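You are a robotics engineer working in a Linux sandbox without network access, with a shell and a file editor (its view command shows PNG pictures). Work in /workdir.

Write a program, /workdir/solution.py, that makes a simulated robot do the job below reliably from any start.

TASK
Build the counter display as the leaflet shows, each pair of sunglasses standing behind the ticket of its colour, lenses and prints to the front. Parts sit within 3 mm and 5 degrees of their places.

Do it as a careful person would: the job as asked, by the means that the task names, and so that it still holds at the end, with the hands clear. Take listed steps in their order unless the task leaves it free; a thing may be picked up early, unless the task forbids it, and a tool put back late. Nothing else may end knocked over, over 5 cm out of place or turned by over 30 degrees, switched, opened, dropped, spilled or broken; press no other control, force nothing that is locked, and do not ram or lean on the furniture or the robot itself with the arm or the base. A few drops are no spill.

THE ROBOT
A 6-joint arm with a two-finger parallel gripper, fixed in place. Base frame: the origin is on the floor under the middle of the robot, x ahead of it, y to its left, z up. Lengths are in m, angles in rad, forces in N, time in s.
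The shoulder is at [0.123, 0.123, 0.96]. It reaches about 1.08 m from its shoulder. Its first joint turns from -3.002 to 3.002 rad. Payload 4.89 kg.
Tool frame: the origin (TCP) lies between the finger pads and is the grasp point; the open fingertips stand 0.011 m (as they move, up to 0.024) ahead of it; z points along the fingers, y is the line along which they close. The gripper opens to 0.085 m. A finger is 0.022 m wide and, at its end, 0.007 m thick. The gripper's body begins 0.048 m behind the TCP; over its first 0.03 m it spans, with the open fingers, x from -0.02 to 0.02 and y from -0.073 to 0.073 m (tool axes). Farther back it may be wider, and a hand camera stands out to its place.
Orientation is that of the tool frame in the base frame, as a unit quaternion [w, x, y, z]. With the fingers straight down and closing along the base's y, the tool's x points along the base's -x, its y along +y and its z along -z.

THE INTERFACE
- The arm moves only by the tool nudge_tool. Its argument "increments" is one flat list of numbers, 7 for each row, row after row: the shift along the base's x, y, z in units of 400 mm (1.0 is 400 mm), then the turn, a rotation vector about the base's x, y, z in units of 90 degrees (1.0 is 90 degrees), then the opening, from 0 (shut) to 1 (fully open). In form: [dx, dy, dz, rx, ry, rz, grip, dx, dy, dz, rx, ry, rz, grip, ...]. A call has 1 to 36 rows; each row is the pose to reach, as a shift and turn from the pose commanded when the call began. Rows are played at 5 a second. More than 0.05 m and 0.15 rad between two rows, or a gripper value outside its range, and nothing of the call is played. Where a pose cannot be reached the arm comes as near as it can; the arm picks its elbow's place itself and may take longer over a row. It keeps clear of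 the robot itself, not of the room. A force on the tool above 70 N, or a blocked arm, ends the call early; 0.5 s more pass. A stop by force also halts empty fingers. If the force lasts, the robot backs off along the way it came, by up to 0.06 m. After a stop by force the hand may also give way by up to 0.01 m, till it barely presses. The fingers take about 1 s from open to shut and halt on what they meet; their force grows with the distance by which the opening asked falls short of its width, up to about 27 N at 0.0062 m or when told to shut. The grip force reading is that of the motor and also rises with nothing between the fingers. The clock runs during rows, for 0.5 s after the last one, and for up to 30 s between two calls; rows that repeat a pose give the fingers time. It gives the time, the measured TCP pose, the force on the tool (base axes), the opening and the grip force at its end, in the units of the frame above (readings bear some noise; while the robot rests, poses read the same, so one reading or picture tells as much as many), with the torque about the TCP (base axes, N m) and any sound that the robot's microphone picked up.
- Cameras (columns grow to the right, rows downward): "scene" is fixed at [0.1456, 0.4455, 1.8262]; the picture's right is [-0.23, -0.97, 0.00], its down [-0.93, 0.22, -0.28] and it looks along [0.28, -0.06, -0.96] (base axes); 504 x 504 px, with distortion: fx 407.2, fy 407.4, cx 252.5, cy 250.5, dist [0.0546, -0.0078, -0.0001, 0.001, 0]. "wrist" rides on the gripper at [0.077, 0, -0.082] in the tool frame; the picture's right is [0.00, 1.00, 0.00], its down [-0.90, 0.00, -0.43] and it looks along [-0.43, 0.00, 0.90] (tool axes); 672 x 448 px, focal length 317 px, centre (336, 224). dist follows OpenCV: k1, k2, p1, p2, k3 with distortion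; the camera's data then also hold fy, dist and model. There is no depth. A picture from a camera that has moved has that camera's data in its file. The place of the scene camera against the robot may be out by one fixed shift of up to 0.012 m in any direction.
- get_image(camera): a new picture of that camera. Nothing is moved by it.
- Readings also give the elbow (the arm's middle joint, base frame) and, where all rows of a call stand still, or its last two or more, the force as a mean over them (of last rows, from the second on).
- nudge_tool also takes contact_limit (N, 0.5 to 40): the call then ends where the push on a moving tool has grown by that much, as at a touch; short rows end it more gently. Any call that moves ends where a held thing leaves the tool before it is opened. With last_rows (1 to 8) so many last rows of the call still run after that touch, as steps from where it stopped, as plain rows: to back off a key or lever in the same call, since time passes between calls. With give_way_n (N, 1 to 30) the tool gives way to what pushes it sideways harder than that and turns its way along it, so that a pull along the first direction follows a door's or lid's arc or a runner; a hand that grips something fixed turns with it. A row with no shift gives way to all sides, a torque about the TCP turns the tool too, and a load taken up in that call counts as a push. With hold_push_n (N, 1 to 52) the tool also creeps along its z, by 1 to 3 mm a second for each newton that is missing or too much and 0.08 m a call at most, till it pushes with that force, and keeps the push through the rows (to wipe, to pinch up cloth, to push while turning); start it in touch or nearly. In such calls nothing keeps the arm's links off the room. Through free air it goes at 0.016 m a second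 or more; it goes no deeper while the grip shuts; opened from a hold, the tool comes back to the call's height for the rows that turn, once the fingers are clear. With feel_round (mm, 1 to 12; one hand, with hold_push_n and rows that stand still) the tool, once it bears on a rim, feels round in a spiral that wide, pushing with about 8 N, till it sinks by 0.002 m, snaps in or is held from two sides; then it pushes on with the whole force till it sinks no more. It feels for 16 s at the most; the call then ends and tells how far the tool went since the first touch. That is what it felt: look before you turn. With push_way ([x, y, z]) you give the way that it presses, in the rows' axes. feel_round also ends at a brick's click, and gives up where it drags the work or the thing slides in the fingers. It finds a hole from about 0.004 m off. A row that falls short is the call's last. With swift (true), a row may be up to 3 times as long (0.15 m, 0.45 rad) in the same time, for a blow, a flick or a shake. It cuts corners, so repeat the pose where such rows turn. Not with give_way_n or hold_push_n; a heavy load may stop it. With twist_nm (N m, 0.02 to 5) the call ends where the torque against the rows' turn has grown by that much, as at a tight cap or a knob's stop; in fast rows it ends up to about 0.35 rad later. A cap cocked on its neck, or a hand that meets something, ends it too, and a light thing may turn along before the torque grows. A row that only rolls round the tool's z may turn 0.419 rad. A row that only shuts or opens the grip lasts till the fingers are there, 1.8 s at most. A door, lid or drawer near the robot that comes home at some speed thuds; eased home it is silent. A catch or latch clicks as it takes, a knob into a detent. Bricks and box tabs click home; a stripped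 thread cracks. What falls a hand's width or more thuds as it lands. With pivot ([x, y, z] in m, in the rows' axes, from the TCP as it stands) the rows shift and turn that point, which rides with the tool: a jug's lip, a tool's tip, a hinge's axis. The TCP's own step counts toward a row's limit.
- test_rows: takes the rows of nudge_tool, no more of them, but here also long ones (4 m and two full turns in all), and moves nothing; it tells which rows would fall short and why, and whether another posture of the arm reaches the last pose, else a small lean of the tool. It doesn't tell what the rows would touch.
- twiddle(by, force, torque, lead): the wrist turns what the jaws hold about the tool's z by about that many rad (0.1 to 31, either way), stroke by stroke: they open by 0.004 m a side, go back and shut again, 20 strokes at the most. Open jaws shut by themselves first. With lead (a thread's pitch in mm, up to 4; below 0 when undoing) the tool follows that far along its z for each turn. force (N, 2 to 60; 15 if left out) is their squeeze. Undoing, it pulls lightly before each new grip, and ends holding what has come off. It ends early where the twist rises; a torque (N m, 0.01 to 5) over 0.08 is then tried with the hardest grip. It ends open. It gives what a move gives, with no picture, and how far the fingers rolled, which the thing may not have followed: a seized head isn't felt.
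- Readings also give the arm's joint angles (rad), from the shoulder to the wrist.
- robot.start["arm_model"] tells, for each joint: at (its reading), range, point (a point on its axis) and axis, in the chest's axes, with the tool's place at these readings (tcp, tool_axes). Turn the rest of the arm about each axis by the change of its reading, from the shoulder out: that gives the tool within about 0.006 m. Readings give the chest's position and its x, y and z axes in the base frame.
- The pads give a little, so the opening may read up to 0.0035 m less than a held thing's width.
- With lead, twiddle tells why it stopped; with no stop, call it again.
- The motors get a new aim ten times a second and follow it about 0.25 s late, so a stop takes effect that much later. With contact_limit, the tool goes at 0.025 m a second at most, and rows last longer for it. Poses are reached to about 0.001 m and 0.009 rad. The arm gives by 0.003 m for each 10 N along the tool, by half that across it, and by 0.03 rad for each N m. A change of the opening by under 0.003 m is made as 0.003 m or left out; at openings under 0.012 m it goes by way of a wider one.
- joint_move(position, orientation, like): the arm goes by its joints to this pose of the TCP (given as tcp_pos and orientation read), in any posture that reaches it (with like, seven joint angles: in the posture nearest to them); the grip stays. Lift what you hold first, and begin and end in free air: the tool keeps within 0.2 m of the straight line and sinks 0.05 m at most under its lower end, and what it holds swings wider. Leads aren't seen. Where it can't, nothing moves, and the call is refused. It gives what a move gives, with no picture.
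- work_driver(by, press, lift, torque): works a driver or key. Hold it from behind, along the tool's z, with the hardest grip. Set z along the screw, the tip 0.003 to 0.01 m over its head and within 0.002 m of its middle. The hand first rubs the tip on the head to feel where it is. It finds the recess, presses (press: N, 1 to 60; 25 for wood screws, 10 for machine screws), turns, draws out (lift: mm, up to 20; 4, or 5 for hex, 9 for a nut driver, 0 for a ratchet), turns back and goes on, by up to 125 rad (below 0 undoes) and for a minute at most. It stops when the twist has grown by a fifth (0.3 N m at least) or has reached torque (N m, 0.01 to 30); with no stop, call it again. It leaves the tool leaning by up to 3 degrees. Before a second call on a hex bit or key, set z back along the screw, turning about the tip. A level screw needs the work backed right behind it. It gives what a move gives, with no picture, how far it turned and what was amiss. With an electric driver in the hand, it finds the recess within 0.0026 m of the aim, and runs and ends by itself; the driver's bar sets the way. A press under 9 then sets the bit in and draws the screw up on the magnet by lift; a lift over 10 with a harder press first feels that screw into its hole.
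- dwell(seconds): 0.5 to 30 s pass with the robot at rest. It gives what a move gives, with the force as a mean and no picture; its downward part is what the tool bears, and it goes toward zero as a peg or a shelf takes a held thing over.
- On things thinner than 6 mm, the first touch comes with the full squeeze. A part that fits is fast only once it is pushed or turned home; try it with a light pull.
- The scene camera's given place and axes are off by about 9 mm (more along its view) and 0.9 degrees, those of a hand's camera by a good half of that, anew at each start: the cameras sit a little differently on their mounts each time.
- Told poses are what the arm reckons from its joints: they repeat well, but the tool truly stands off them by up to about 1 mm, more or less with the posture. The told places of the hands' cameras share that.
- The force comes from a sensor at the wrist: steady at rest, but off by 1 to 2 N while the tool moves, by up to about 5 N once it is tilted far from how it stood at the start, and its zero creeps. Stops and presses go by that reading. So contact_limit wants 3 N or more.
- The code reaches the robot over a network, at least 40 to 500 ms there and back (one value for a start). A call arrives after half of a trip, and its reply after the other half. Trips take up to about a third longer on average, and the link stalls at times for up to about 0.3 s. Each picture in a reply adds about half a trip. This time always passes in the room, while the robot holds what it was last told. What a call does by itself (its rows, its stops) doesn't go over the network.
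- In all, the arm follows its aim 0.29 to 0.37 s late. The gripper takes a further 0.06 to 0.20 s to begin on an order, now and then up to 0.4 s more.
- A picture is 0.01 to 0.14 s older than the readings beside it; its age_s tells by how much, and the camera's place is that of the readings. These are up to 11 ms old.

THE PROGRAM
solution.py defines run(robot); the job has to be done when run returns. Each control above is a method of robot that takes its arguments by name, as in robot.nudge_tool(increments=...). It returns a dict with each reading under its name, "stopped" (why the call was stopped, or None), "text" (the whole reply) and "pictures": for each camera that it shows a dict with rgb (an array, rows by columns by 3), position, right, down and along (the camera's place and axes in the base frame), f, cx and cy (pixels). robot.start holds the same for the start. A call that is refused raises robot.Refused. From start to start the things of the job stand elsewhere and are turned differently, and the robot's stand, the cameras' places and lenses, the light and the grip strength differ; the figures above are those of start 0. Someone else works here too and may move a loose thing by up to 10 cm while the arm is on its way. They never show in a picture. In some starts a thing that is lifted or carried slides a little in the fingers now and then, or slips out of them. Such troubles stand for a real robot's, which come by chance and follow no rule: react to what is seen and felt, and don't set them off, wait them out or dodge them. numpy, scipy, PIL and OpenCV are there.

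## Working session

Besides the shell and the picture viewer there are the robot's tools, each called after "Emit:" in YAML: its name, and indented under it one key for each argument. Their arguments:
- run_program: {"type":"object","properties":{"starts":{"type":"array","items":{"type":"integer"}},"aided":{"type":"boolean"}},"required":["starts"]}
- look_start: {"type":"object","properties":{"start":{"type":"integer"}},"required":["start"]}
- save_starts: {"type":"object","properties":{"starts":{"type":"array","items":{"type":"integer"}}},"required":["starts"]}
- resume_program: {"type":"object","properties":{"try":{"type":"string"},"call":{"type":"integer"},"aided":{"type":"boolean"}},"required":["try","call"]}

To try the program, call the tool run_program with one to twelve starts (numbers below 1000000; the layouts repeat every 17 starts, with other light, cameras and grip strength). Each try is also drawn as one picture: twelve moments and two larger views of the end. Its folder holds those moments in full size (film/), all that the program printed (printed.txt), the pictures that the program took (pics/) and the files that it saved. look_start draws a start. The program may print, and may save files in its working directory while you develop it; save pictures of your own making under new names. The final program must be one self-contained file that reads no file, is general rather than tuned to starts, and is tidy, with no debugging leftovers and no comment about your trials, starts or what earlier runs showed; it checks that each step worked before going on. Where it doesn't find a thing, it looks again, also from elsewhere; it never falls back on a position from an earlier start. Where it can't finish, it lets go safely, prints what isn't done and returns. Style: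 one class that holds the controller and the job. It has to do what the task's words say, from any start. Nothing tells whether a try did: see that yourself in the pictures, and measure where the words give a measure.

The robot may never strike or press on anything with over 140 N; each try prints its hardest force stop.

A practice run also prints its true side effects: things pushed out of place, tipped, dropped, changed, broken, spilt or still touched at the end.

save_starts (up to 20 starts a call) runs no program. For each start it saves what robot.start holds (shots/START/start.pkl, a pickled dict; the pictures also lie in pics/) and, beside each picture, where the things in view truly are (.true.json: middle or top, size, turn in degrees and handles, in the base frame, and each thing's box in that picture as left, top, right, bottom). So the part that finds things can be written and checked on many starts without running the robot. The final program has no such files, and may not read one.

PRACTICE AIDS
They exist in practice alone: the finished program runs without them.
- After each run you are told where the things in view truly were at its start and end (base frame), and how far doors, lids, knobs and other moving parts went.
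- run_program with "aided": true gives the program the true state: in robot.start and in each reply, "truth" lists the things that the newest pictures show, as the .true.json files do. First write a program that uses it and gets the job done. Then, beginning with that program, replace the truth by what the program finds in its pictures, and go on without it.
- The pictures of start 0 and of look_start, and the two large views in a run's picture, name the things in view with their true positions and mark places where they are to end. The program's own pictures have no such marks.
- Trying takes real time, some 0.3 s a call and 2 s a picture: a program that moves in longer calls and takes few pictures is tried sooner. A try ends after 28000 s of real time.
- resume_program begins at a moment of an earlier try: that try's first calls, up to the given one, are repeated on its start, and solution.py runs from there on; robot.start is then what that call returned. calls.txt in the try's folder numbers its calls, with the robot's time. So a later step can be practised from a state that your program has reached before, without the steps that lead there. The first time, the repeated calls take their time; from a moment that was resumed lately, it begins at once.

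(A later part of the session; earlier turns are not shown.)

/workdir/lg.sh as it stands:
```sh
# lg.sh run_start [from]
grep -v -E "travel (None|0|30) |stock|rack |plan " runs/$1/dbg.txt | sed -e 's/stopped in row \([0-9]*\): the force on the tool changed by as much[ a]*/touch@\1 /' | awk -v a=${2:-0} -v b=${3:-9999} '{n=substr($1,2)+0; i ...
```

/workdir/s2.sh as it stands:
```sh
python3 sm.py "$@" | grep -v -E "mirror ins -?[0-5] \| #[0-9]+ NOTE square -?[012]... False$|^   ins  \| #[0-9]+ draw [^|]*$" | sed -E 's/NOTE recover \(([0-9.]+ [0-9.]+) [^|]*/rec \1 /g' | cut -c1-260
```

Emit:
run_program:
  starts: [148,155,156,157,159,160,161,163,164,165]
  aided: true

```text
start 148: the program ran to its end; ended at 1195 s after 560 calls; force stops 0; side effects: none; picture: runs/062_start148/film.png
truly, at the start (base frame, m): display base middle [0.437, 0.607, 0.751], turned -47.0 degrees; short post middle [0.763, 0.182, 0.763], turned -108.0 degrees; display cradle middle [0.051, 0.692, 0.751], turned -52.0 degrees; blue ticket middle [0.278, 0.445, 0.757], turned -43.0 degrees; blue sunglasses middle [0.597, 0.369, 0.764], turned -22.0 degrees; short post middle [0.444, 0.393, 0.763], turned -118.0 degrees; display cradle middle [0.129, 0.742, 0.751], turned -49.0 degrees; yellow ticket middle [0.234, 0.486, 0.757], turned -43.0 degrees; yellow sunglasses middle [0.704, 0.435, 0.764], turned -23.0 degrees; tall post middle [0.665, 0.219, 0.794], turned -46.0 degrees; display cradle middle [0.193, 0.787, 0.751], turned -45.0 degrees; pink ticket middle [0.19, 0.527, 0.757], turned -43.0 degrees; pink sunglasses middle [0.399, 0.307, 0.764], turned 93.0 degrees; tall post middle [0.701, 0.254, 0.794], turned -46.0 degrees; display cradle middle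 [0.276, 0.844, 0.751], turned 115.0 degrees; green ticket middle [0.322, 0.405, 0.757], turned -43.0 degrees
truly, at the end (base frame, m): display base middle [0.437, 0.607, 0.751], turned -47.0 degrees; display cradle middle [0.502, 0.552, 0.843], turned -47.0 degrees; blue ticket middle [0.32, 0.614, 0.809], turned -47.0 degrees; blue sunglasses middle [0.339, 0.631, 0.822], turned -46.0 degrees; display cradle middle [0.45, 0.503, 0.793], turned -47.0 degrees; yellow ticket middle [0.435, 0.49, 0.809], turned -47.0 degrees; yellow sunglasses middle [0.455, 0.508, 0.822], turned -48.0 degrees; tall post middle [0.391, 0.68, 0.794], turned -47.0 degrees; display cradle middle [0.386, 0.676, 0.843], turned -47.0 degrees; pink ticket middle [0.372, 0.663, 0.859], turned -47.0 degrees; pink sunglasses middle [0.39, 0.68, 0.872], turned -49.0 degrees; tall post middle [0.507, 0.556, 0.794], turned 43.0 degrees; display cradle middle [0.335, 0.627, 0.793], turned -47.0 degrees; green ticket middle [0.488, 0.539, 0.859], turned -47.0 degrees; green sunglasses middle [0.507, 0.556, 0.872], turned -46.0 degrees; grooved upright middle [0.44, 0.712, 0.829], turned 133.0 degrees

start 155: the program ran to its end; ended at 1328 s after 587 calls; force stops 0; side effects: none; picture: runs/062_start155/film.png
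truly, at the start (base frame, m): display base middle [0.573, 0.646, 0.751], turned -40.0 degrees; short post middle [0.87, 0.245, 0.763], turned -169.0 degrees; display cradle middle [0.149, 0.735, 0.751], turned -44.0 degrees; blue ticket middle [0.396, 0.455, 0.757], turned -38.0 degrees; blue sunglasses middle [0.737, 0.419, 0.764], turned -48.0 degrees; short post middle [0.823, 0.164, 0.763], turned -64.0 degrees; display cradle middle [0.26, 0.738, 0.751], turned -38.0 degrees; yellow ticket middle [0.348, 0.491, 0.757], turned -38.0 degrees; yellow sunglasses middle [0.824, 0.503, 0.764], turned -51.0 degrees; tall post middle [0.768, 0.272, 0.794], turned -44.0 degrees; display cradle middle [0.33, 0.826, 0.751], turned -63.0 degrees; pink ticket middle [0.301, 0.528, 0.757], turned -38.0 degrees; pink sunglasses middle [0.577, 0.272, 0.764], turned -75.0 degrees; tall post middle [0.803, 0.308, 0.794], turned -44.0 degrees; display cradle middle [0.428, 0.945, 0.751], turned 35.0 degrees; green ticket middle [0.443, 0.418, 0.757], turned -38.0 degrees
truly, at the end (base frame, m): display base middle [0.545, 0.613, 0.751], turned -40.0 degrees; display cradle middle [0.569, 0.51, 0.793], turned -40.0 degrees; blue ticket middle [0.427, 0.605, 0.809], turned -40.0 degrees; blue sunglasses middle [0.443, 0.625, 0.822], turned -41.0 degrees; display cradle middle [0.617, 0.566, 0.843], turned -40.0 degrees; yellow ticket middle [0.556, 0.495, 0.808], turned -40.0 degrees; yellow sunglasses middle [0.573, 0.514, 0.822], turned -42.0 degrees; tall post middle [0.49, 0.679, 0.794], turned -40.0 degrees; display cradle middle [0.44, 0.62, 0.793], turned -40.0 degrees; pink ticket middle [0.473, 0.66, 0.859], turned -40.0 degrees; pink sunglasses middle [0.49,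 0.68, 0.872], turned -41.0 degrees; tall post middle [0.62, 0.57, 0.794], turned -130.0 degrees; display cradle middle [0.486, 0.675, 0.843], turned -40.0 degrees; green ticket middle [0.604, 0.551, 0.859], turned -40.0 degrees; green sunglasses middle [0.62, 0.571, 0.872], turned -39.0 degrees; grooved upright middle [0.535, 0.718, 0.829], turned 140.0 degrees

start 156: the program ran to its end; ended at 1221 s after 587 calls; force stops 0; side effects: none; picture: runs/062_start156/film.png
truly, at the start (base frame, m): display base middle [0.568, 0.59, 0.751], turned -46.0 degrees; short post middle [0.546, 0.404, 0.763], turned -129.0 degrees; display cradle middle [0.217, 0.665, 0.751], turned -38.0 degrees; blue ticket middle [0.41, 0.414, 0.757], turned -44.0 degrees; blue sunglasses middle [0.769, 0.342, 0.764], turned -50.0 degrees; short post middle [0.962, 0.45, 0.763], turned 154.0 degrees; display cradle middle [0.282, 0.722, 0.751], turned -50.0 degrees; yellow ticket middle [0.367, 0.455, 0.757], turned -44.0 degrees; yellow sunglasses middle [0.816, 0.422, 0.764], turned -48.0 degrees; tall post middle [0.784, 0.189, 0.794], turned -44.0 degrees; display cradle middle [0.341, 0.785, 0.751], turned -43.0 degrees; pink ticket middle [0.323, 0.497, 0.757], turned -44.0 degrees; pink sunglasses middle [0.627, 0.241, 0.764], turned -8.0 degrees; tall post middle [0.819, 0.225, 0.794], turned -44.0 degrees; display cradle middle [0.455, 0.868, 0.751], turned -147.0 degrees; green ticket middle [0.454, 0.373, 0.757], turned -44.0 degrees
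truly, at the end (base frame, m): display base middle [0.568, 0.59, 0.751], turned -46.0 degrees; display cradle middle [0.584, 0.486, 0.793], turned -46.0 degrees; blue ticket middle [0.449, 0.593, 0.808], turned -46.0 degrees; blue sunglasses middle [0.468, 0.61, 0.822], turned -45.0 degrees; display cradle middle [0.463, 0.607, 0.793], turned -46.0 degrees; yellow ticket middle [0.57, 0.473, 0.809], turned -45.0 degrees; yellow sunglasses middle [0.589, 0.49, 0.822], turned -46.0 degrees; tall post middle [0.8, 0.207, 0.795], turned -44.0 degrees; display cradle middle [0.341, 0.785, 0.751], turned -43.0 degrees; pink ticket middle [0.323, 0.497, 0.757], turned -44.0 degrees; pink sunglasses middle [0.627, 0.241, 0.764], turned -8.0 degrees; tall post middle [0.823, 0.23, 0.794], turned -44.0 degrees; display cradle middle [0.455, 0.868, 0.751], turned -147.0 degrees; green ticket middle [0.454, 0.373, 0.757], turned -44.0 degrees; green sunglasses middle [0.671, 0.32, 0.764], turned -44.0 degrees; grooved upright middle [0.568, 0.695, 0.829], turned 134.0 degrees
Not done: step 4, tall post: the tall post is no longer where it was.
Not done: step 4, tall post: the tall post is no longer where it was.
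Not done: step 6, cradle: it was not reached.
Not done: step 6, cradle: it was not reached.
Not done: step 7, pink ticket: it was not reached.
Not done: step 7, green ticket: it was not reached.
Not done: step 8, pink sunglasses: it was not reached.
Not done: step 8, green sunglasses: it was not reached.

start 157: the program ran to its end; ended at 1608 s after 666 calls; force stops 0; side effects: none; picture: runs/062_start157/film.png
truly, at the start (base frame, m): display base middle [0.668, 0.539, 0.751], turned -47.0 degrees; short post middle [0.664, 0.276, 0.763], turned -137.0 degrees; display cradle middle [0.259, 0.683, 0.751], turned 141.0 degrees; blue ticket middle [0.508, 0.391, 0.757], turned -38.0 degrees; blue sunglasses middle [0.835, 0.301, 0.764], turned -45.0 degrees; short post middle [0.898, 0.465, 0.763], turned -3.0 degrees; display cradle middle [0.358, 0.555, 0.751], turned 60.0 degrees; yellow ticket middle [0.46, 0.428, 0.757], turned -38.0 degrees; yellow sunglasses middle [0.868, 0.343, 0.764], turned -47.0 degrees; tall post middle [0.926, 0.153, 0.794], turned -30.0 degrees; display cradle middle [0.392, 0.712, 0.751], turned -44.0 degrees; pink ticket middle [0.413, 0.465, 0.757], turned -38.0 degrees; pink sunglasses middle [0.633, 0.232, 0.764], turned -42.0 degrees; tall post middle [0.951, 0.196, 0.794], turned -30.0 degrees; display cradle middle [0.471, 0.816, 0.751], turned 30.0 degrees; green ticket middle [0.555, 0.353, 0.757], turned -38.0 degrees
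truly, at the end (base frame, m): display base middle [0.645, 0.518, 0.751], turned -47.0 degrees; display cradle middle [0.542, 0.538, 0.793], turned -47.0 degrees; blue ticket middle [0.483, 0.363, 0.741], turned -47.0 degrees; blue sunglasses middle [0.547, 0.542, 0.822], turned -48.0 degrees; display cradle middle [0.657, 0.414, 0.793], turned -47.0 degrees; yellow ticket middle [0.643, 0.401, 0.809], turned -47.0 degrees; yellow sunglasses middle [0.662, 0.418, 0.822], turned -49.0 degrees; tall post middle [0.598, 0.591, 0.794], turned -47.0 degrees; display cradle middle [0.71, 0.462, 0.843], turned -47.0 degrees; pink ticket middle [0.579, 0.574, 0.859], turned -48.0 degrees; pink sunglasses middle [0.598, 0.592, 0.872], turned -49.0 degrees; tall post middle [0.714, 0.466, 0.794], turned 43.0 degrees; display cradle middle [0.594, 0.587, 0.843], turned -47.0 degrees; green ticket middle [0.695, 0.449, 0.859], turned -47.0 degrees; green sunglasses middle [0.716, 0.466, 0.872], turned -47.0 degrees; grooved upright middle [0.647, 0.623, 0.829], turned -47.0 degrees
Not done: step 7, blue ticket: the fingers did not get hold of the ticket.

start 159: the program ran to its end; ended at 1242 s after 626 calls; force stops 0; side effects: none; picture: runs/062_start159/film.png
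truly, at the start (base frame, m): display base middle [0.561, 0.522, 0.751], turned -45.0 degrees; short post middle [0.647, 0.299, 0.763], turned -81.0 degrees; display cradle middle [0.217, 0.601, 0.751], turned 127.0 degrees; blue ticket middle [0.462, 0.322, 0.757], turned -50.0 degrees; blue sunglasses middle [0.779, 0.276, 0.764], turned -53.0 degrees; short post middle [0.683, 0.12, 0.763], turned -121.0 degrees; display cradle middle [0.282, 0.663, 0.751], turned -44.0 degrees; yellow ticket middle [0.424, 0.368, 0.757], turned -50.0 degrees; yellow sunglasses middle [0.828, 0.355, 0.764], turned -51.0 degrees; tall post middle [0.835, 0.144, 0.794], turned -40.0 degrees; display cradle middle [0.36, 0.717, 0.751], turned -51.0 degrees; pink ticket middle [0.386, 0.414, 0.757], turned -50.0 degrees; pink sunglasses middle [0.608, 0.189, 0.764], turned 98.0 degrees; tall post middle [0.867, 0.182, 0.794], turned -40.0 degrees; display cradle middle [0.556, 0.862, 0.751], turned -162.0 degrees; green ticket middle [0.501, 0.276, 0.757], turned -50.0 degrees
truly, at the end (base frame, m): display base middle [0.561, 0.522, 0.751], turned -45.0 degrees; display cradle middle [0.508, 0.589, 0.843], turned -45.0 degrees; blue ticket middle [0.444, 0.523, 0.809], turned -45.0 degrees; blue sunglasses middle [0.461, 0.542, 0.822], turned -45.0 degrees; display cradle middle [0.578, 0.417, 0.793], turned -44.0 degrees; yellow ticket middle [0.564, 0.403, 0.809], turned -44.0 degrees; yellow sunglasses middle [0.583, 0.422, 0.822], turned -46.0 degrees; tall post middle [0.512, 0.593, 0.794], turned -45.0 degrees; display cradle middle [0.458, 0.537, 0.793], turned -45.0 degrees; pink ticket middle [0.495, 0.575, 0.859], turned -45.0 degrees; pink sunglasses middle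 [0.513, 0.594, 0.872], turned -46.0 degrees; tall post middle [0.633, 0.473, 0.794], turned 45.0 degrees; display cradle middle [0.63, 0.469, 0.843], turned -45.0 degrees; green ticket middle [0.616, 0.455, 0.859], turned -45.0 degrees; green sunglasses middle [0.633, 0.473, 0.872], turned -45.0 degrees; grooved upright middle [0.56, 0.627, 0.829], turned 135.0 degrees

start 160: the program ran to its end; ended at 1326 s after 610 calls; force stops 0; side effects: none; picture: runs/062_start160/film.png
truly, at the start (base frame, m): display base middle [0.565, 0.52, 0.751], turned -44.0 degrees; short post middle [0.708, 0.115, 0.763], turned -164.0 degrees; display cradle middle [0.203, 0.599, 0.751], turned -41.0 degrees; blue ticket middle [0.444, 0.348, 0.757], turned -39.0 degrees; blue sunglasses middle [0.765, 0.285, 0.764], turned 142.0 degrees; short post middle [0.656, 0.119, 0.763], turned -134.0 degrees; display cradle middle [0.259, 0.663, 0.751], turned -45.0 degrees; yellow ticket middle [0.397, 0.386, 0.757], turned -39.0 degrees; yellow sunglasses middle [0.872, 0.356, 0.764], turned -71.0 degrees; tall post middle [0.862, 0.13, 0.794], turned -50.0 degrees; display cradle middle [0.343, 0.715, 0.751], turned -53.0 degrees; pink ticket middle [0.35, 0.423, 0.757], turned -39.0 degrees; pink sunglasses middle [0.582, 0.2, 0.764], turned -33.0 degrees; tall post middle [0.9, 0.162, 0.794], turned -50.0 degrees; display cradle middle [0.437, 0.878, 0.751], turned -118.0 degrees; green ticket middle [0.491, 0.311, 0.757], turned -39.0 degrees
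truly, at the end (base frame, m): display base middle [0.565, 0.52, 0.751], turned -44.0 degrees; display cradle middle [0.461, 0.534, 0.793], turned -43.0 degrees; blue ticket middle [0.448, 0.519, 0.809], turned -44.0 degrees; blue sunglasses middle [0.466, 0.538, 0.822], turned -45.0 degrees; display cradle middle [0.584, 0.416, 0.793], turned -44.0 degrees; yellow ticket middle [0.57, 0.402, 0.809], turned -44.0 degrees; yellow sunglasses middle [0.588, 0.421, 0.822], turned -45.0 degrees; tall post middle [0.515, 0.59, 0.794], turned -44.0 degrees; display cradle middle [0.511, 0.586, 0.843], turned -44.0 degrees; pink ticket middle [0.497, 0.572, 0.859], turned -44.0 degrees; pink sunglasses middle [0.516, 0.59, 0.872], turned -45.0 degrees; tall post middle [0.638, 0.472, 0.794], turned 46.0 degrees; display cradle middle [0.634, 0.468, 0.843], turned -44.0 degrees; green ticket middle [0.621, 0.454, 0.859], turned -44.0 degrees; green sunglasses middle [0.639, 0.472, 0.872], turned -43.0 degrees; grooved upright middle [0.562, 0.625, 0.829], turned 136.0 degrees

start 161: the program ran to its end; ended at 1242 s after 606 calls; force stops 0; side effects: none; picture: runs/062_start161/film.png
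truly, at the start (base frame, m): display base middle [0.503, 0.61, 0.751], turned -39.0 degrees; short post middle [0.642, 0.199, 0.763], turned -84.0 degrees; display cradle middle [0.158, 0.661, 0.751], turned -49.0 degrees; blue ticket middle [0.373, 0.398, 0.757], turned -47.0 degrees; blue sunglasses middle [0.707, 0.374, 0.764], turned -48.0 degrees; short post middle [0.508, 0.401, 0.763], turned -69.0 degrees; display cradle middle [0.211, 0.731, 0.751], turned -49.0 degrees; yellow ticket middle [0.332, 0.442, 0.757], turned -47.0 degrees; yellow sunglasses middle [0.823, 0.453, 0.764], turned -40.0 degrees; tall post middle [0.843, 0.233, 0.794], turned -40.0 degrees; display cradle middle [0.281, 0.806, 0.751], turned -44.0 degrees; pink ticket middle [0.291, 0.486, 0.757], turned -47.0 degrees; pink sunglasses middle [0.559, 0.267, 0.764], turned 160.0 degrees; tall post middle [0.876, 0.271, 0.794], turned -40.0 degrees; display cradle middle [0.392, 0.893, 0.751], turned 74.0 degrees; green ticket middle [0.413, 0.353, 0.757], turned -47.0 degrees
truly, at the end (base frame, m): display base middle [0.503, 0.61, 0.751], turned -39.0 degrees; display cradle middle [0.53, 0.509, 0.793], turned -39.0 degrees; blue ticket middle [0.386, 0.601, 0.809], turned -39.0 degrees; blue sunglasses middle [0.401, 0.622, 0.822], turned -41.0 degrees; display cradle middle [0.576, 0.564, 0.843], turned -39.0 degrees; yellow ticket middle [0.518, 0.494, 0.809], turned -39.0 degrees; yellow sunglasses middle [0.534, 0.514, 0.822], turned -39.0 degrees; tall post middle [0.447, 0.676, 0.794], turned -39.0 degrees; display cradle middle [0.398, 0.616, 0.793], turned -39.0 degrees; pink ticket middle [0.431, 0.657, 0.859], turned -39.0 degrees; pink sunglasses middle [0.448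, 0.677, 0.872], turned -41.0 degrees; tall post middle [0.579, 0.568, 0.794], turned 51.0 degrees; display cradle middle [0.443, 0.672, 0.843], turned -39.0 degrees; green ticket middle [0.563, 0.549, 0.859], turned -40.0 degrees; green sunglasses middle [0.579, 0.569, 0.872], turned -39.0 degrees; grooved upright middle [0.492, 0.715, 0.829], turned -39.0 degrees

start 163: the program ran to its end; ended at 1391 s after 596 calls; force stops 0; side effects: none; picture: runs/062_start163/film.png
truly, at the start (base frame, m): display base middle [0.543, 0.598, 0.751], turned -39.0 degrees; short post middle [0.818, 0.159, 0.763], turned -46.0 degrees; display cradle middle [0.109, 0.665, 0.751], turned -51.0 degrees; blue ticket middle [0.327, 0.468, 0.757], turned -46.0 degrees; blue sunglasses middle [0.72, 0.357, 0.764], turned -36.0 degrees; short post middle [0.88, 0.328, 0.763], turned 59.0 degrees; display cradle middle [0.201, 0.724, 0.751], turned -50.0 degrees; yellow ticket middle [0.285, 0.511, 0.757], turned -46.0 degrees; yellow sunglasses middle [0.808, 0.476, 0.764], turned -68.0 degrees; tall post middle [0.716, 0.184, 0.794], turned -43.0 degrees; display cradle middle [0.319, 0.786, 0.751], turned -64.0 degrees; pink ticket middle [0.243, 0.554, 0.757], turned -46.0 degrees; pink sunglasses middle [0.539, 0.254, 0.764], turned 124.0 degrees; tall post middle [0.751, 0.22, 0.794], turned -43.0 degrees; display cradle middle [0.385, 0.886, 0.751], turned 134.0 degrees; green ticket middle [0.369, 0.425, 0.757], turned -46.0 degrees
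truly, at the end (base frame, m): display base middle [0.543, 0.598, 0.751], turned -39.0 degrees; display cradle middle [0.615, 0.551, 0.843], turned -39.0 degrees; blue ticket middle [0.425, 0.589, 0.809], turned -39.0 degrees; blue sunglasses middle [0.441, 0.609, 0.822], turned -39.0 degrees; display cradle middle [0.438, 0.604, 0.793], turned -39.0 degrees; yellow ticket middle [0.556, 0.482, 0.809], turned -40.0 degrees; yellow sunglasses middle [0.572, 0.502, 0.822], turned -40.0 degrees; tall post middle [0.487, 0.664, 0.794], turned -39.0 degrees; display cradle middle [0.569, 0.497, 0.793], turned -39.0 degrees; pink ticket middle [0.471, 0.645, 0.859], turned -39.0 degrees; pink sunglasses middle [0.487, 0.666, 0.872], turned -41.0 degrees; tall post middle [0.619, 0.556, 0.794], turned -129.0 degrees; display cradle middle [0.483, 0.66, 0.843], turned -39.0 degrees; green ticket middle [0.603, 0.537, 0.859], turned -39.0 degrees; green sunglasses middle [0.618, 0.556, 0.872], turned -39.0 degrees; grooved upright middle [0.531, 0.703, 0.829], turned 141.0 degrees

start 164: the program ran to its end; ended at 1190 s after 536 calls; force stops 0; side effects: none; picture: runs/062_start164/film.png
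truly, at the start (base frame, m): display base middle [0.532, 0.659, 0.751], turned 140.0 degrees; short post middle [0.841, 0.193, 0.763], turned -2.0 degrees; display cradle middle [0.223, 0.644, 0.751], turned -58.0 degrees; blue ticket middle [0.39, 0.454, 0.757], turned -47.0 degrees; blue sunglasses middle [0.738, 0.391, 0.764], turned -48.0 degrees; short post middle [0.883, 0.527, 0.763], turned 107.0 degrees; display cradle middle [0.238, 0.761, 0.751], turned -45.0 degrees; yellow ticket middle [0.349, 0.498, 0.757], turned -47.0 degrees; yellow sunglasses middle [0.766, 0.468, 0.764], turned 120.0 degrees; tall post middle [0.765, 0.236, 0.794], turned -43.0 degrees; display cradle middle [0.299, 0.823, 0.751], turned -45.0 degrees; pink ticket middle [0.308, 0.542, 0.757], turned -47.0 degrees; pink sunglasses middle [0.58, 0.319, 0.764], turned 127.0 degrees; tall post middle [0.8, 0.273, 0.794], turned -43.0 degrees; display cradle middle [0.389, 0.918, 0.751], turned 117.0 degrees; green ticket middle [0.431, 0.41, 0.757], turned -47.0 degrees
truly, at the end (base frame, m): display base middle [0.532, 0.659, 0.751], turned 140.0 degrees; display cradle middle [0.637, 0.651, 0.793], turned 140.0 degrees; blue ticket middle [0.649, 0.666, 0.809], turned 140.0 degrees; blue sunglasses middle [0.634, 0.646, 0.822], turned 138.0 degrees; display cradle middle [0.59, 0.596, 0.843], turned 140.0 degrees; yellow ticket middle [0.52, 0.776, 0.809], turned 140.0 degrees; yellow sunglasses middle [0.503, 0.756, 0.822], turned 140.0 degrees; tall post middle [0.586, 0.592, 0.794], turned 50.0 degrees; display cradle middle [0.507, 0.761, 0.793], turned 140.0 degrees; pink ticket middle [0.602, 0.611, 0.859], turned 140.0 degrees; pink sunglasses middle [0.587,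 0.591, 0.872], turned 138.0 degrees; tall post middle [0.457, 0.701, 0.794], turned -40.0 degrees; display cradle middle [0.408, 1.01, 0.751], turned 119.0 degrees; green ticket middle [0.431, 0.41, 0.757], turned -47.0 degrees; green sunglasses middle [0.675, 0.364, 0.764], turned -34.0 degrees; grooved upright middle [0.541, 0.554, 0.829], turned 140.0 degrees
Not done: step 6, cradle: the cradle cannot be drawn to where it can be grasped.
Not done: step 7, green ticket: it was not reached.
Not done: step 8, green sunglasses: it was not reached.

start 165: the program ran to its end; ended at 1413 s after 569 calls; force stops 0; side effects: none; picture: runs/062_start165/film.png
truly, at the start (base frame, m): display base middle [0.437, 0.607, 0.751], turned -47.0 degrees; short post middle [0.763, 0.182, 0.763], turned -108.0 degrees; display cradle middle [0.051, 0.692, 0.751], turned -52.0 degrees; blue ticket middle [0.278, 0.445, 0.757], turned -43.0 degrees; blue sunglasses middle [0.597, 0.369, 0.764], turned -22.0 degrees; short post middle [0.444, 0.393, 0.763], turned -118.0 degrees; display cradle middle [0.129, 0.742, 0.751], turned -49.0 degrees; yellow ticket middle [0.234, 0.486, 0.757], turned -43.0 degrees; yellow sunglasses middle [0.704, 0.435, 0.764], turned -23.0 degrees; tall post middle [0.665, 0.219, 0.794], turned -46.0 degrees; display cradle middle [0.193, 0.787, 0.751], turned -45.0 degrees; pink ticket middle [0.19, 0.527, 0.757], turned -43.0 degrees; pink sunglasses middle [0.399, 0.307, 0.764], turned 93.0 degrees; tall post middle [0.701, 0.254, 0.794], turned -46.0 degrees; display cradle middle [0.276, 0.844, 0.751], turned 115.0 degrees; green ticket middle [0.322, 0.405, 0.757], turned -43.0 degrees
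truly, at the end (base frame, m): display base middle [0.437, 0.607, 0.751], turned -47.0 degrees; display cradle middle [0.502, 0.552, 0.843], turned -47.0 degrees; blue ticket middle [0.32, 0.614, 0.809], turned -47.0 degrees; blue sunglasses middle [0.339, 0.631, 0.822], turned -47.0 degrees; display cradle middle [0.334, 0.628, 0.793], turned -47.0 degrees; yellow ticket middle [0.434, 0.489, 0.808], turned -47.0 degrees; yellow sunglasses middle [0.453, 0.506, 0.822], turned -48.0 degrees; tall post middle [0.391, 0.68, 0.794], turned -47.0 degrees; display cradle middle [0.386, 0.677, 0.843], turned -47.0 degrees; pink ticket middle [0.372, 0.664, 0.859], turned -47.0 degrees; pink sunglasses middle [0.391, 0.68, 0.872], turned -49.0 degrees; tall post middle [0.507, 0.556, 0.794], turned 43.0 degrees; display cradle middle [0.449, 0.502, 0.793], turned -47.0 degrees; green ticket middle [0.488, 0.539, 0.859], turned -47.0 degrees; green sunglasses middle [0.506, 0.556, 0.872], turned -46.0 degrees; grooved upright middle [0.44, 0.712, 0.829], turned 133.0 degrees
```

```bash
cd /workdir && sh s2.sh 062 | head -70
```

```text
== 062_start148 
  #356 ticket yellow ins 6 6 | 
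  #417 ticket green ins 6 7 | 
  truth n=15 bad=0 
== 062_start155 
  #298 cradle ins 0 | #320 travel 250 240 -2.53 [20.1 49.0]
  #347 ticket blue ins 6 | #349 NOTE ends ticket rack 13.0 0.52 0.11
  #431 ticket green ins  | #445 SETBACK the ticket left the fingers
  #445 ticket green ins 6 | #452 rec 0.86 0.53 
  #482 sunglasses blue ins 2 | #494 slid x2.5 z0.1 r-1 g0.73
  truth n=15 bad=0 
== 062_start156 Not done: step 4, tall post: the tall post is no longer where it was. | Not done: step 4, tall post: the tall post is no longer where it was. | Not done: step 6, cr
  #39 upright ins 16 1 | #41 NOTE ends post rack 5.00 0.77 0.10
  #73 upright ins 16 1 | #75 NOTE ends post rack 14.0 0.50 0.12
  #168 tall post ins 15 15 16 18 18 18 18 18 18 | #170 NOTE ends post rack 10.00 0.67 0.10 | #178 slid x-1.2 z0.1 r-3 g0.73 | #263 SETBACK the tall post did not go into its seat
  #355 tall post ins  | #362 SETBACK the fingers did not get hold of the tall post
  #362 tall post ins  | #366 SETBACK the tall post is no longer where it was
  #497 ticket yellow ins 6 7 | 
  #556 sunglasses yellow ins 2 | #568 slid x-2.0 z0.4 r-4 g0.75
  truth n=13 bad=6 display cradle [-213.   34.  -42.] yaw3 tilt0; tall post [351. -83.   0.] yaw2 tilt9; pink ticket [ -18. -159.  -52.] yaw2 tilt0
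== 062_start157 Not done: step 7, blue ticket: the fingers did not get hold of the ticket.
  #223 short post ins  | #234 SETBACK the short post left the fingers
  #234 short post ins 2 | #241 rec 0.71 0.47 
  #289 cradle ins  | #293 SETBACK the cradle is no longer where it was
  #293 cradle ins 0 | #295 moved? cradle None 0.22 668 0.71 57.0
  #364 ticket blue ins  | #375 SETBACK the ticket left the fingers
  #375 ticket blue ins  | #382 rec 0.85 0.56 | #384 NOTE stand up 62.8 [-1.00 0.00 0.00] [-262.6 -230.7] [[0.56 0.83  | #389 SETBACK the fingers did not get hold of the ticket
  #500 ticket pink ins 7 7 | 
  #563 sunglasses blue ins 2 | #575 slid x7.4 z0.4 r-2 g0.68 | #577 slid x2.6 z0.4 r-2 g0.76
  truth n=15 bad=1 blue ticket [ -82. -143.  -68.] yaw0 tilt90
== 062_start159 
  #346 ticket blue ins 7 6 | 
  #406 ticket pink ins 7 6 | 
  #441 ticket green ins 6 6 | 
  #503 sunglasses yellow ins  | #507 SETBACK the sunglasses is no longer where it was
  #507 sunglasses yellow ins 2 | #514 rec 0.64 0.48 | #520 rec 0.67 0.56 
  #543 sunglasses pink ins 2 | #570 placed sunglasses 1113 (0.75 0.46 [2.21 -0.16 0.09] [-0.26 -0.08 0.22]) (0.74 0.46 [2.25 -0.12 0.01] [-0.17 -0.03 0.23]) | #570 SETBACK the sunglasses does not sit right
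  truth n=15 bad=0 
== 062_start160 
  #225 short post ins 14 1 | 
  #441 ticket green ins 6 6 | 
  #553 sunglasses green ins 2 | #582 NOTE final sunglasses blue [-85.0 -56.3]
  truth n=15 bad=0 
== 062_start161 
  #296 cradle ins -0 | #319 travel 250 240 -2.82 [20.5 45.9]
  #321 cradle ins  | #328 SETBACK the fingers did not get hold of the cradle
  #328 cradle ins -1 | #330 moved? cradle None 0.00 670 0.71 70.3
  #383 ticket yellow ins 6 5 | 
  #444 ticket green ins 6 7 6 | 
  #562 sunglasses green ins 2 | #594 draw [2.21 2.71 0.00] 5.00
  truth n=15 bad=0 
== 062_start163 
  #116 header ins  | #122 SETBACK the header is no longer where it was
  #135 header ins -2 | #142 rec 0.78 0.52 
  #166 tall post ins 15 1 | #168 NOTE ends post rack 8.00 0.67 0.10 | #168 NOTE ends post rack 8.00 0.67 0.10 | #187 slidJ x-0.0 z-1.7 r-6 g0.96
  #301 cradle ins 0 | #313 slid x-0.1 z6.4 r0 g0.93
  truth n=15 bad=0 
== 062_start164 Not done: step 6, cradle: the cradle cannot be drawn to where it can be grasped. | Not done: step 7, green ticket: it was not reached. | Not done: step 8, green sun
  #241 cradle ins  | #245 SETBACK the cradle is no longer where it was
  #324 cradle ins  | #326 SETBACK the cradle cannot be drawn to where it can be grasped
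  #479 sunglasses pink ins 2 | #489 slid x-5.3 z-0.4 r8 g0.56 | #506 placed sunglasses 988 (0.62 0.43 [-4.58 1.01 0.48] [0.00 -0.09 -0.36]) (0.60 0.44 [-4.63 1.06 0.61] [0.17 -0.17 -0.34]) | #506 SETBACK the sunglasses does not sit right
  truth n=14 bad=2 display cradle [ 236. -127.  -42.] yaw-21 tilt0; green ticket [   2.  265. -102.] yaw173 tilt0
== 062_start165 
  #59 upright ins 16 0 | 
  #510 sunglasses pink ins 3 | #524 slid x-1.1 z-1.0 r3 g0.71
  truth n=15 bad=0 
```

```bash
cd /workdir && sh lg.sh 062_start156 0 200 | grep -v -E "align|move" | head -90
```

```text
#39 edge 1.00
#39 spare 15.9
#39 ===== upright None [-75.0 74.0 6.00]
#41 grasp 3.85 [0.00 0.00 158.3] 0.00 42.0
#43 pregrasp 0.70 233 [-0.34 -1.31 0.11] [-0.05 0.01 5.62]
#46 gripped 20.1 20.0 [-0.20 -0.10 0.90] [-0.29 -0.60 -0.43]
#47 anchor 0.60 167 [0.28 -0.76 0.02] -0.02
#49 held upright  (0.42 0.60 [0.01 0.08 0.19] 0.05) 
#51 held upright  (0.48 0.69 [0.11 -0.39 -0.05] 0.13) 
#53 held upright  (0.48 0.69 [0.16 -0.08 -0.08] 0.10) 
#53 base 0.92 321 [-0.19 0.13 -0.93] -0.06
#56 insert (0 0) 16.4 [0.00 -0.70 0.50] [-0.13 0.44 16.4]
#58 held upright J (0.47 0.77 [-0.44 -0.32 0.75] 1.47) (0.63 0.86 [-0.58 -0.30 -0.98] 1.70) SLID
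#60 held upright J (0.66 0.82 [-0.17 -0.04 0.15] 0.06) 
#62 held upright  (0.66 0.90 [-0.10 -0.03 0.24] 0.06) 
#64 held upright  (0.65 0.87 [-0.12 -0.03 0.22] 0.06) 
#64 base 0.79 323 [0.11 -0.08 0.17] 0.05
#68 insert (0 0) 1.16 [0.50 -0.70 1.30] [0.14 0.33 1.16]
#73 base 0.79 654 [0.17 0.06 -0.06] -0.02
#73 placed upright 534 (0.82 0.58 [0.07 0.86 0.18] [0.18 0.09 -0.08]) (0.82 0.58 [0.07 0.86 0.18] [0.18 0.09 -0.08])
#73 ===== upright None [75.0 74.0 6.00]
#75 grasp 2.44 [1.74 -0.00 158.4] 8.00 36.0
#77 pregrasp 0.70 340 [-0.51 0.36 0.09] [0.05 0.04 -0.60]
#80 gripped 13.9 14.0 [0.40 -0.40 0.30] [0.71 0.02 0.42]
#81 anchor 0.75 201 [-0.28 -0.55 0.01] -0.03
#83 held upright  (0.39 0.69 [-0.03 -0.04 -0.31] -0.06) 
#85 held upright  (0.42 0.77 [-0.30 -0.16 0.89] -0.24) (0.48 0.79 [-0.21 -0.12 2.42] -0.12) 
#87 held upright  (0.27 0.65 [-0.20 -0.31 0.07] -0.08) (0.44 0.79 [-0.22 -0.11 2.46] -0.10) SLID
#87 base 0.76 289 [0.11 0.02 0.14] -0.01
#91 insert (0 0) 16.4 [0.20 0.10 0.80] [-0.88 0.17 16.5]
#93 held upright J (0.51 0.85 [0.06 0.04 -0.11] -1.05) 
#95 held upright J (0.46 0.79 [0.08 0.02 -0.31] -0.02) (0.52 0.63 [0.10 -0.19 0.71] 3.41) 
#97 held upright  (0.48 0.78 [0.10 0.00 -0.13] -0.04) 
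#99 held upright  (0.49 0.83 [0.03 0.01 0.00] -0.03) 
#99 base 0.76 280 [-0.45 -0.17 -0.02] 0.03
#105 insert (0 0) 0.63 [0.60 -0.20 1.00] [-0.39 0.04 0.65]
#110 base 0.80 752 [0.35 0.27 0.12] -0.03
#110 placed upright 538 (0.77 0.61 [-0.40 0.22 0.66] [-0.07 0.06 -0.20]) (0.77 0.61 [-0.40 0.22 0.66] [-0.07 0.06 -0.20])
#110 ===== mirror None [0.00 74.0 22.0]
#112 grasp 9.86 [-7.08 0.00 129.3] 32.0 25.0
#114 pregrasp 0.74 266 [0.14 -1.20 -0.12] [-0.44 -0.11 0.29]
#117 gripped 4.10 3.00 [0.00 -2.70 0.10] [0.28 -0.22 0.52]
#118 anchor 0.62 150 [-0.03 -0.44 -0.00] -0.02
#121 travel 120 0 4.40 [37.1 22.4]
#125 rested [0.10 0.00 1.40] [0.33 0.05 0.63]
#125 NOTE square 0.63 False
#130 base 0.66 261 [-0.73 0.00 0.55] -0.00
#130 carrier upright 0.67 179 [0.61 0.28 0.19] [0.25 0.12 -0.05]
#130 carrier upright 0.00 0 [-0.49 0.12 0.66] [-0.07 0.06 -0.20]
#136 insert (0 0) -0.25 [-0.10 0.20 1.60] [-0.46 -0.16 -0.25]
#141 base 0.79 642 [0.52 -0.13 -0.59] 0.06
#141 placed mirror 429 (0.83 0.59 [0.28 0.04 -0.57] [0.05 -0.04 -0.09]) (0.83 0.59 [0.28 0.04 -0.57] [0.05 -0.04 -0.09])
#141 ===== header None [0.00 74.0 162.0]
#145 lettering header None 10.3 15.5 True
#147 lettering header None 35.2 17.5 False
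#147 grasp 5.40 [0.00 0.00 33.0] 0.00 48.0
#149 pregrasp 0.93 199 [0.20 -0.28 0.25] [-0.00 0.00 -0.05]
#152 gripped 26.0 26.0 [0.00 -0.30 0.60] [0.08 -0.40 -0.19]
#153 anchor 1.00 98 [0.03 -0.30 -0.03] -0.07
#155 held header  (0.61 0.98 [-0.00 0.02 0.29] 0.05) 
#158 held header  (0.46 0.94 [0.00 0.04 0.41] 0.09) 
#160 held header  (0.49 0.93 [0.00 0.06 0.45] 0.11) 
#160 base 0.89 184 [-0.13 -0.02 0.44] 0.03
#160 carrier upright 0.66 160 [0.59 0.78 0.24] [0.21 0.11 0.18]
#160 carrier upright 0.00 0 [-0.49 0.12 0.66] [-0.07 0.06 -0.20]
#163 insert (0 0) -0.63 [-0.10 -0.60 0.10] [0.62 0.37 -0.63]
#168 base 0.74 540 [0.39 -0.12 -0.42] -0.01
#168 placed header 534 (0.84 0.64 [0.26 1.00 0.44] [0.29 -0.07 -0.19]) (0.84 0.64 [0.26 1.00 0.44] [0.29 -0.07 -0.19])
#168 ===== tall post None [-85.0 16.0 6.00]
#170 grasp 5.41 [0.00 2.15 90.3] 8.00 38.0
#172 pregrasp 0.78 243 [-0.13 0.90 -0.21] [-0.01 -0.22 -0.10]
#175 gripped 16.0 16.0 [0.30 -0.50 0.30] [0.06 0.13 -0.19]
#176 anchor 0.66 154 [0.16 0.01 -0.01] -0.01
#178 held tall post  (0.42 0.49 [-0.06 -0.10 0.06] -0.01) (0.49 0.73 [-1.21 -0.15 0.15] -3.33) SLID
#179 travel 70 0 1.50 [21.8 17.4]
#181 held tall post  (0.52 0.74 [-0.01 0.16 -0.03] -0.06) 
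#183 held tall post  (0.51 0.81 [-0.12 0.13 0.12] -0.09) 
#183 base 0.89 186 [-0.04 0.37 -0.13] -0.12
#186 insert (0 0) 15.1 [0.30 -0.60 0.50] [0.16 0.24 15.1]
#188 held tall post J (0.57 0.84 [-0.22 0.12 -0.02] -0.84) (0.61 0.94 [-0.43 0.11 -0.63] -3.52) 
#190 held tall post J (0.54 0.85 [-0.28 0.00 0.16] -0.24) (0.59 0.95 [-0.23 0.00 -0.58] -2.52) 
#192 held tall post  (0.57 0.84 [0.13 0.02 -0.18] 0.07) 
#194 held tall post  (0.57 0.86 [-0.01 0.01 -0.04] -0.05) 
#194 base 0.91 193 [0.06 -0.11 0.09] 0.01
#199 insert (0 0) 15.3 [0.50 -0.70 0.70] [0.11 -0.46 15.3]
```

```bash
cd /workdir && sh lg.sh 062_start156 0 200 | grep -E "ends|moved|tall post|rack" | grep -v held| head; sh lg.sh 062_start156 200 372 | grep -v -E "align|held|base 0" | head -90; grep -E "^#(39|41|75|170) " runs/062_start156/dbg.txt | cut -c1-400 | head -40
```

```text
#168 ===== tall post None [-85.0 16.0 6.00]
#213   move touch@10 [0.29 0.21 21.9] gap 16.0 F [0.30 -1.00 1.30] ()
#213 insert (0 0) 15.9 [0.30 -1.00 1.30] [-0.26 -1.66 16.0]
#227   move touch@8 [0.42 0.18 24.0] gap 16.0 F [0.60 -0.80 1.00] ()
#227 insert (1.50 1.50) 18.0 [0.60 -0.80 1.00] [1.40 0.37 18.0]
#234   move touch@7 [0.08 0.13 23.8] gap 16.0 F [0.00 0.00 1.00] ()
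#234 insert (-1.50 -1.50) 17.8 [0.00 0.00 1.00] [-1.67 -2.41 17.8]
#240   move touch@8 [1.07 0.68 23.8] gap 16.0 F [0.20 -0.90 1.10] ()
#240 insert (1.50 -1.50) 17.8 [0.20 -0.90 1.10] [0.89 -3.91 17.8]
#245   move touch@8 [0.72 0.92 24.1] gap 16.0 F [-0.10 -0.50 1.30] ()
#245 insert (-1.50 1.50) 18.1 [-0.10 -0.50 1.30] [-1.78 -0.37 18.1]
#252   move touch@8 [0.71 0.02 23.5] gap 16.0 F [0.30 -0.50 1.00] ()
#252 insert (3.60 0) 17.5 [0.30 -0.50 1.00] [2.82 -2.03 17.5]
#259   move touch@8 [0.98 0.38 23.9] gap 16.0 F [0.20 -0.70 1.50] ()
#259 insert (-3.60 0) 17.9 [0.20 -0.70 1.50] [-4.11 -1.95 18.0]
#263 SETBACK the tall post did not go into its seat
#266   move touch@19 [-0.05 0.79 20.3] gap 16.0 F [0.50 -0.50 0.40] ()
#266 rested [0.50 -0.50 0.40] [0.46 -0.68 14.3]
#268 ===== tall post None [-85.0 16.0 6.00]
#275 NOTE recover
#281 NOTE recover
#287 NOTE recover
#293 NOTE recover
#299 NOTE recover
#305 NOTE recover
#311 NOTE recover
#311 SETBACK the tall post was not found again
#311 ===== tall post None [-85.0 16.0 6.00]
#313 grasp 4.21 [2.15 -0.00 90.3] 8.00 38.0
#315 pregrasp 0.42 283 [3.70 -0.33 0.08] [-0.13 -0.63 11.1]
#315 SETBACK the tall post is no longer where it was
#315 ===== tall post None [-85.0 16.0 6.00]
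#317 grasp 4.21 [2.15 -0.00 90.3] 8.00 38.0
#319 pregrasp 0.39 242 [2.84 0.03 0.04] [0.01 -0.26 5.90]
#319 SETBACK the tall post is no longer where it was
#319 ===== tall post None [-85.0 16.0 6.00]
#321 grasp 4.20 [2.15 -0.00 90.3] 8.00 38.0
#323 pregrasp 0.41 283 [3.35 -0.26 0.06] [-0.20 -0.50 11.3]
#323 SETBACK the tall post is no longer where it was
#323 ===== tall post None [-85.0 16.0 6.00]
#325 grasp 4.21 [2.15 -0.00 90.3] 8.00 38.0
#327 pregrasp 0.34 283 [3.57 0.11 0.06] [-0.17 -0.67 11.6]
#327 SETBACK the tall post is no longer where it was
#327 ===== tall post None [-85.0 16.0 6.00]
#329 grasp 4.21 [2.15 -0.00 90.3] 8.00 38.0
#331 pregrasp 0.38 282 [3.83 0.65 0.12] [-0.17 -0.68 11.8]
#331 SETBACK the tall post is no longer where it was
#331 ===== tall post None [-85.0 16.0 6.00]
#333 grasp 4.20 [2.15 -0.00 90.3] 8.00 38.0
#335 pregrasp 0.33 282 [3.72 0.16 0.09] [-0.24 -0.68 11.5]
#335 SETBACK the tall post is no longer where it was
#335 ===== tall post None [85.0 16.0 6.00]
#337 grasp 4.27 [2.15 -0.00 90.3] 8.00 38.0
#339 pregrasp 0.34 282 [3.21 -0.28 0.07] [-0.25 -0.58 11.2]
#339 SETBACK the tall post is no longer where it was
#339 ===== tall post None [85.0 16.0 6.00]
#341 grasp 4.27 [2.15 -0.00 90.3] 8.00 38.0
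#343 pregrasp 0.43 239 [3.04 -0.46 0.06] [-0.10 -0.12 5.73]
#343 SETBACK the tall post is no longer where it was
#343 ===== tall post None [85.0 16.0 6.00]
#345 grasp 4.28 [2.15 -0.00 90.3] 8.00 38.0
#347 pregrasp 0.44 242 [3.13 -0.19 0.04] [-0.02 -0.27 6.12]
#347 SETBACK the tall post is no longer where it was
#347 ===== tall post None [85.0 16.0 6.00]
#349 grasp 4.27 [2.15 -0.00 90.3] 8.00 38.0
#351 pregrasp 0.39 282 [3.14 -0.57 0.05] [-0.23 -0.58 10.7]
#351 SETBACK the tall post is no longer where it was
#351 ===== tall post None [85.0 16.0 6.00]
#353 grasp 4.26 [2.15 -0.00 90.3] 8.00 38.0
#355 pregrasp 0.34 283 [3.54 -0.19 0.07] [-0.19 -0.63 11.6]
#355 SETBACK the tall post is no longer where it was
#355 ===== tall post None [85.0 16.0 6.00]
#357 grasp 4.27 [2.15 -0.00 90.3] 8.00 38.0
#359 pregrasp 0.51 239 [3.23 -0.98 0.01] [-0.12 -0.11 5.39]
#361   move touch@6 [0.57 -0.49 26.6] gap 38.1 F [0.80 -0.40 2.60] ()
#362 SETBACK the fingers did not get hold of the tall post
#362 ===== tall post None [85.0 16.0 6.00]
#364 grasp 4.47 [4.26 -0.00 89.8] 16.0 38.0
#366 pregrasp 0.37 238 [2.67 -0.73 0.05] [-0.08 -0.15 5.35]
#366 SETBACK the tall post is no longer where it was
#366 ===== tall post None [85.0 16.0 6.00]
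#368 grasp 4.46 [4.26 -0.00 89.8] 16.0 38.0
#370 pregrasp 0.35 240 [2.01 -0.92 -0.07] [0.07 -0.00 0.05]
#370 SETBACK the tall post is no longer where it was
#370 ===== short post None [-85.0 -56.0 6.00]
#372 grasp 5.87 [0.00 0.00 45.4] 0.00 38.0
#39 rack ticket 0.87 True
#39 rack ticket 0.86 True
#39 rack ticket 0.78 True
#39 rack mirror 0.72 True
#39 rack tall post 0.67 True
#39 rack tall post 0.67 True
#39 rack upright 0.58 True
#39 rack ticket 0.57 True
#39 rack upright 0.55 True
#39 rack tall post 0.45 False
#39 rack tall post 0.29 False
#39 rack tall post 0.28 False
#39 rack upright 0.28 False
#39 rack tall post 0.23 False
#39 rack upright 0.23 False
#39 rack upright 0.14 False
#39 rack upright 0.13 False
#39 edge 1.00
#39 stock ((base None [0.00 -0.00]) (post rack None [438.0 -94.0]) (ticket rack None [-11.0 -237.0]) (mirror stand None [-462.0 45.0]) (header None [-67.0 -149.0]) (cradle None [-279.0 110.0]) (cradle None [-292.0 -116.0]) (cradle None [-297.0 -30.0]) (cradle None [-296.0 -202.0]) (ticket yellow [-41.0 -238.0]) (ticket green [79.0 -232.0]) (ticket blue [19.0 -235.0]) (mirror None [-462.0 45.0]) (t
#39 spare 15.9
#39 ===== upright None [-75.0 74.0 6.00]
#39 travel None 0 42.0 [60.0 60.0]
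#41 NOTE ends post rack 5.00 0.77 0.10
#41 grasp 3.85 [0.00 0.00 158.3] 0.00 42.0
#41 travel None 0 15.3 [60.0 33.3]
#75 NOTE ends post rack 14.0 0.50 0.12
#75 grasp 2.44 [1.74 -0.00 158.4] 8.00 36.0
#75 travel None 0 17.5 [60.0 35.5]
#170 NOTE ends post rack 10.00 0.67 0.10
#170 grasp 5.41 [0.00 2.15 90.3] 8.00 38.0
#170 travel None 0 18.7 [60.0 36.7]
```

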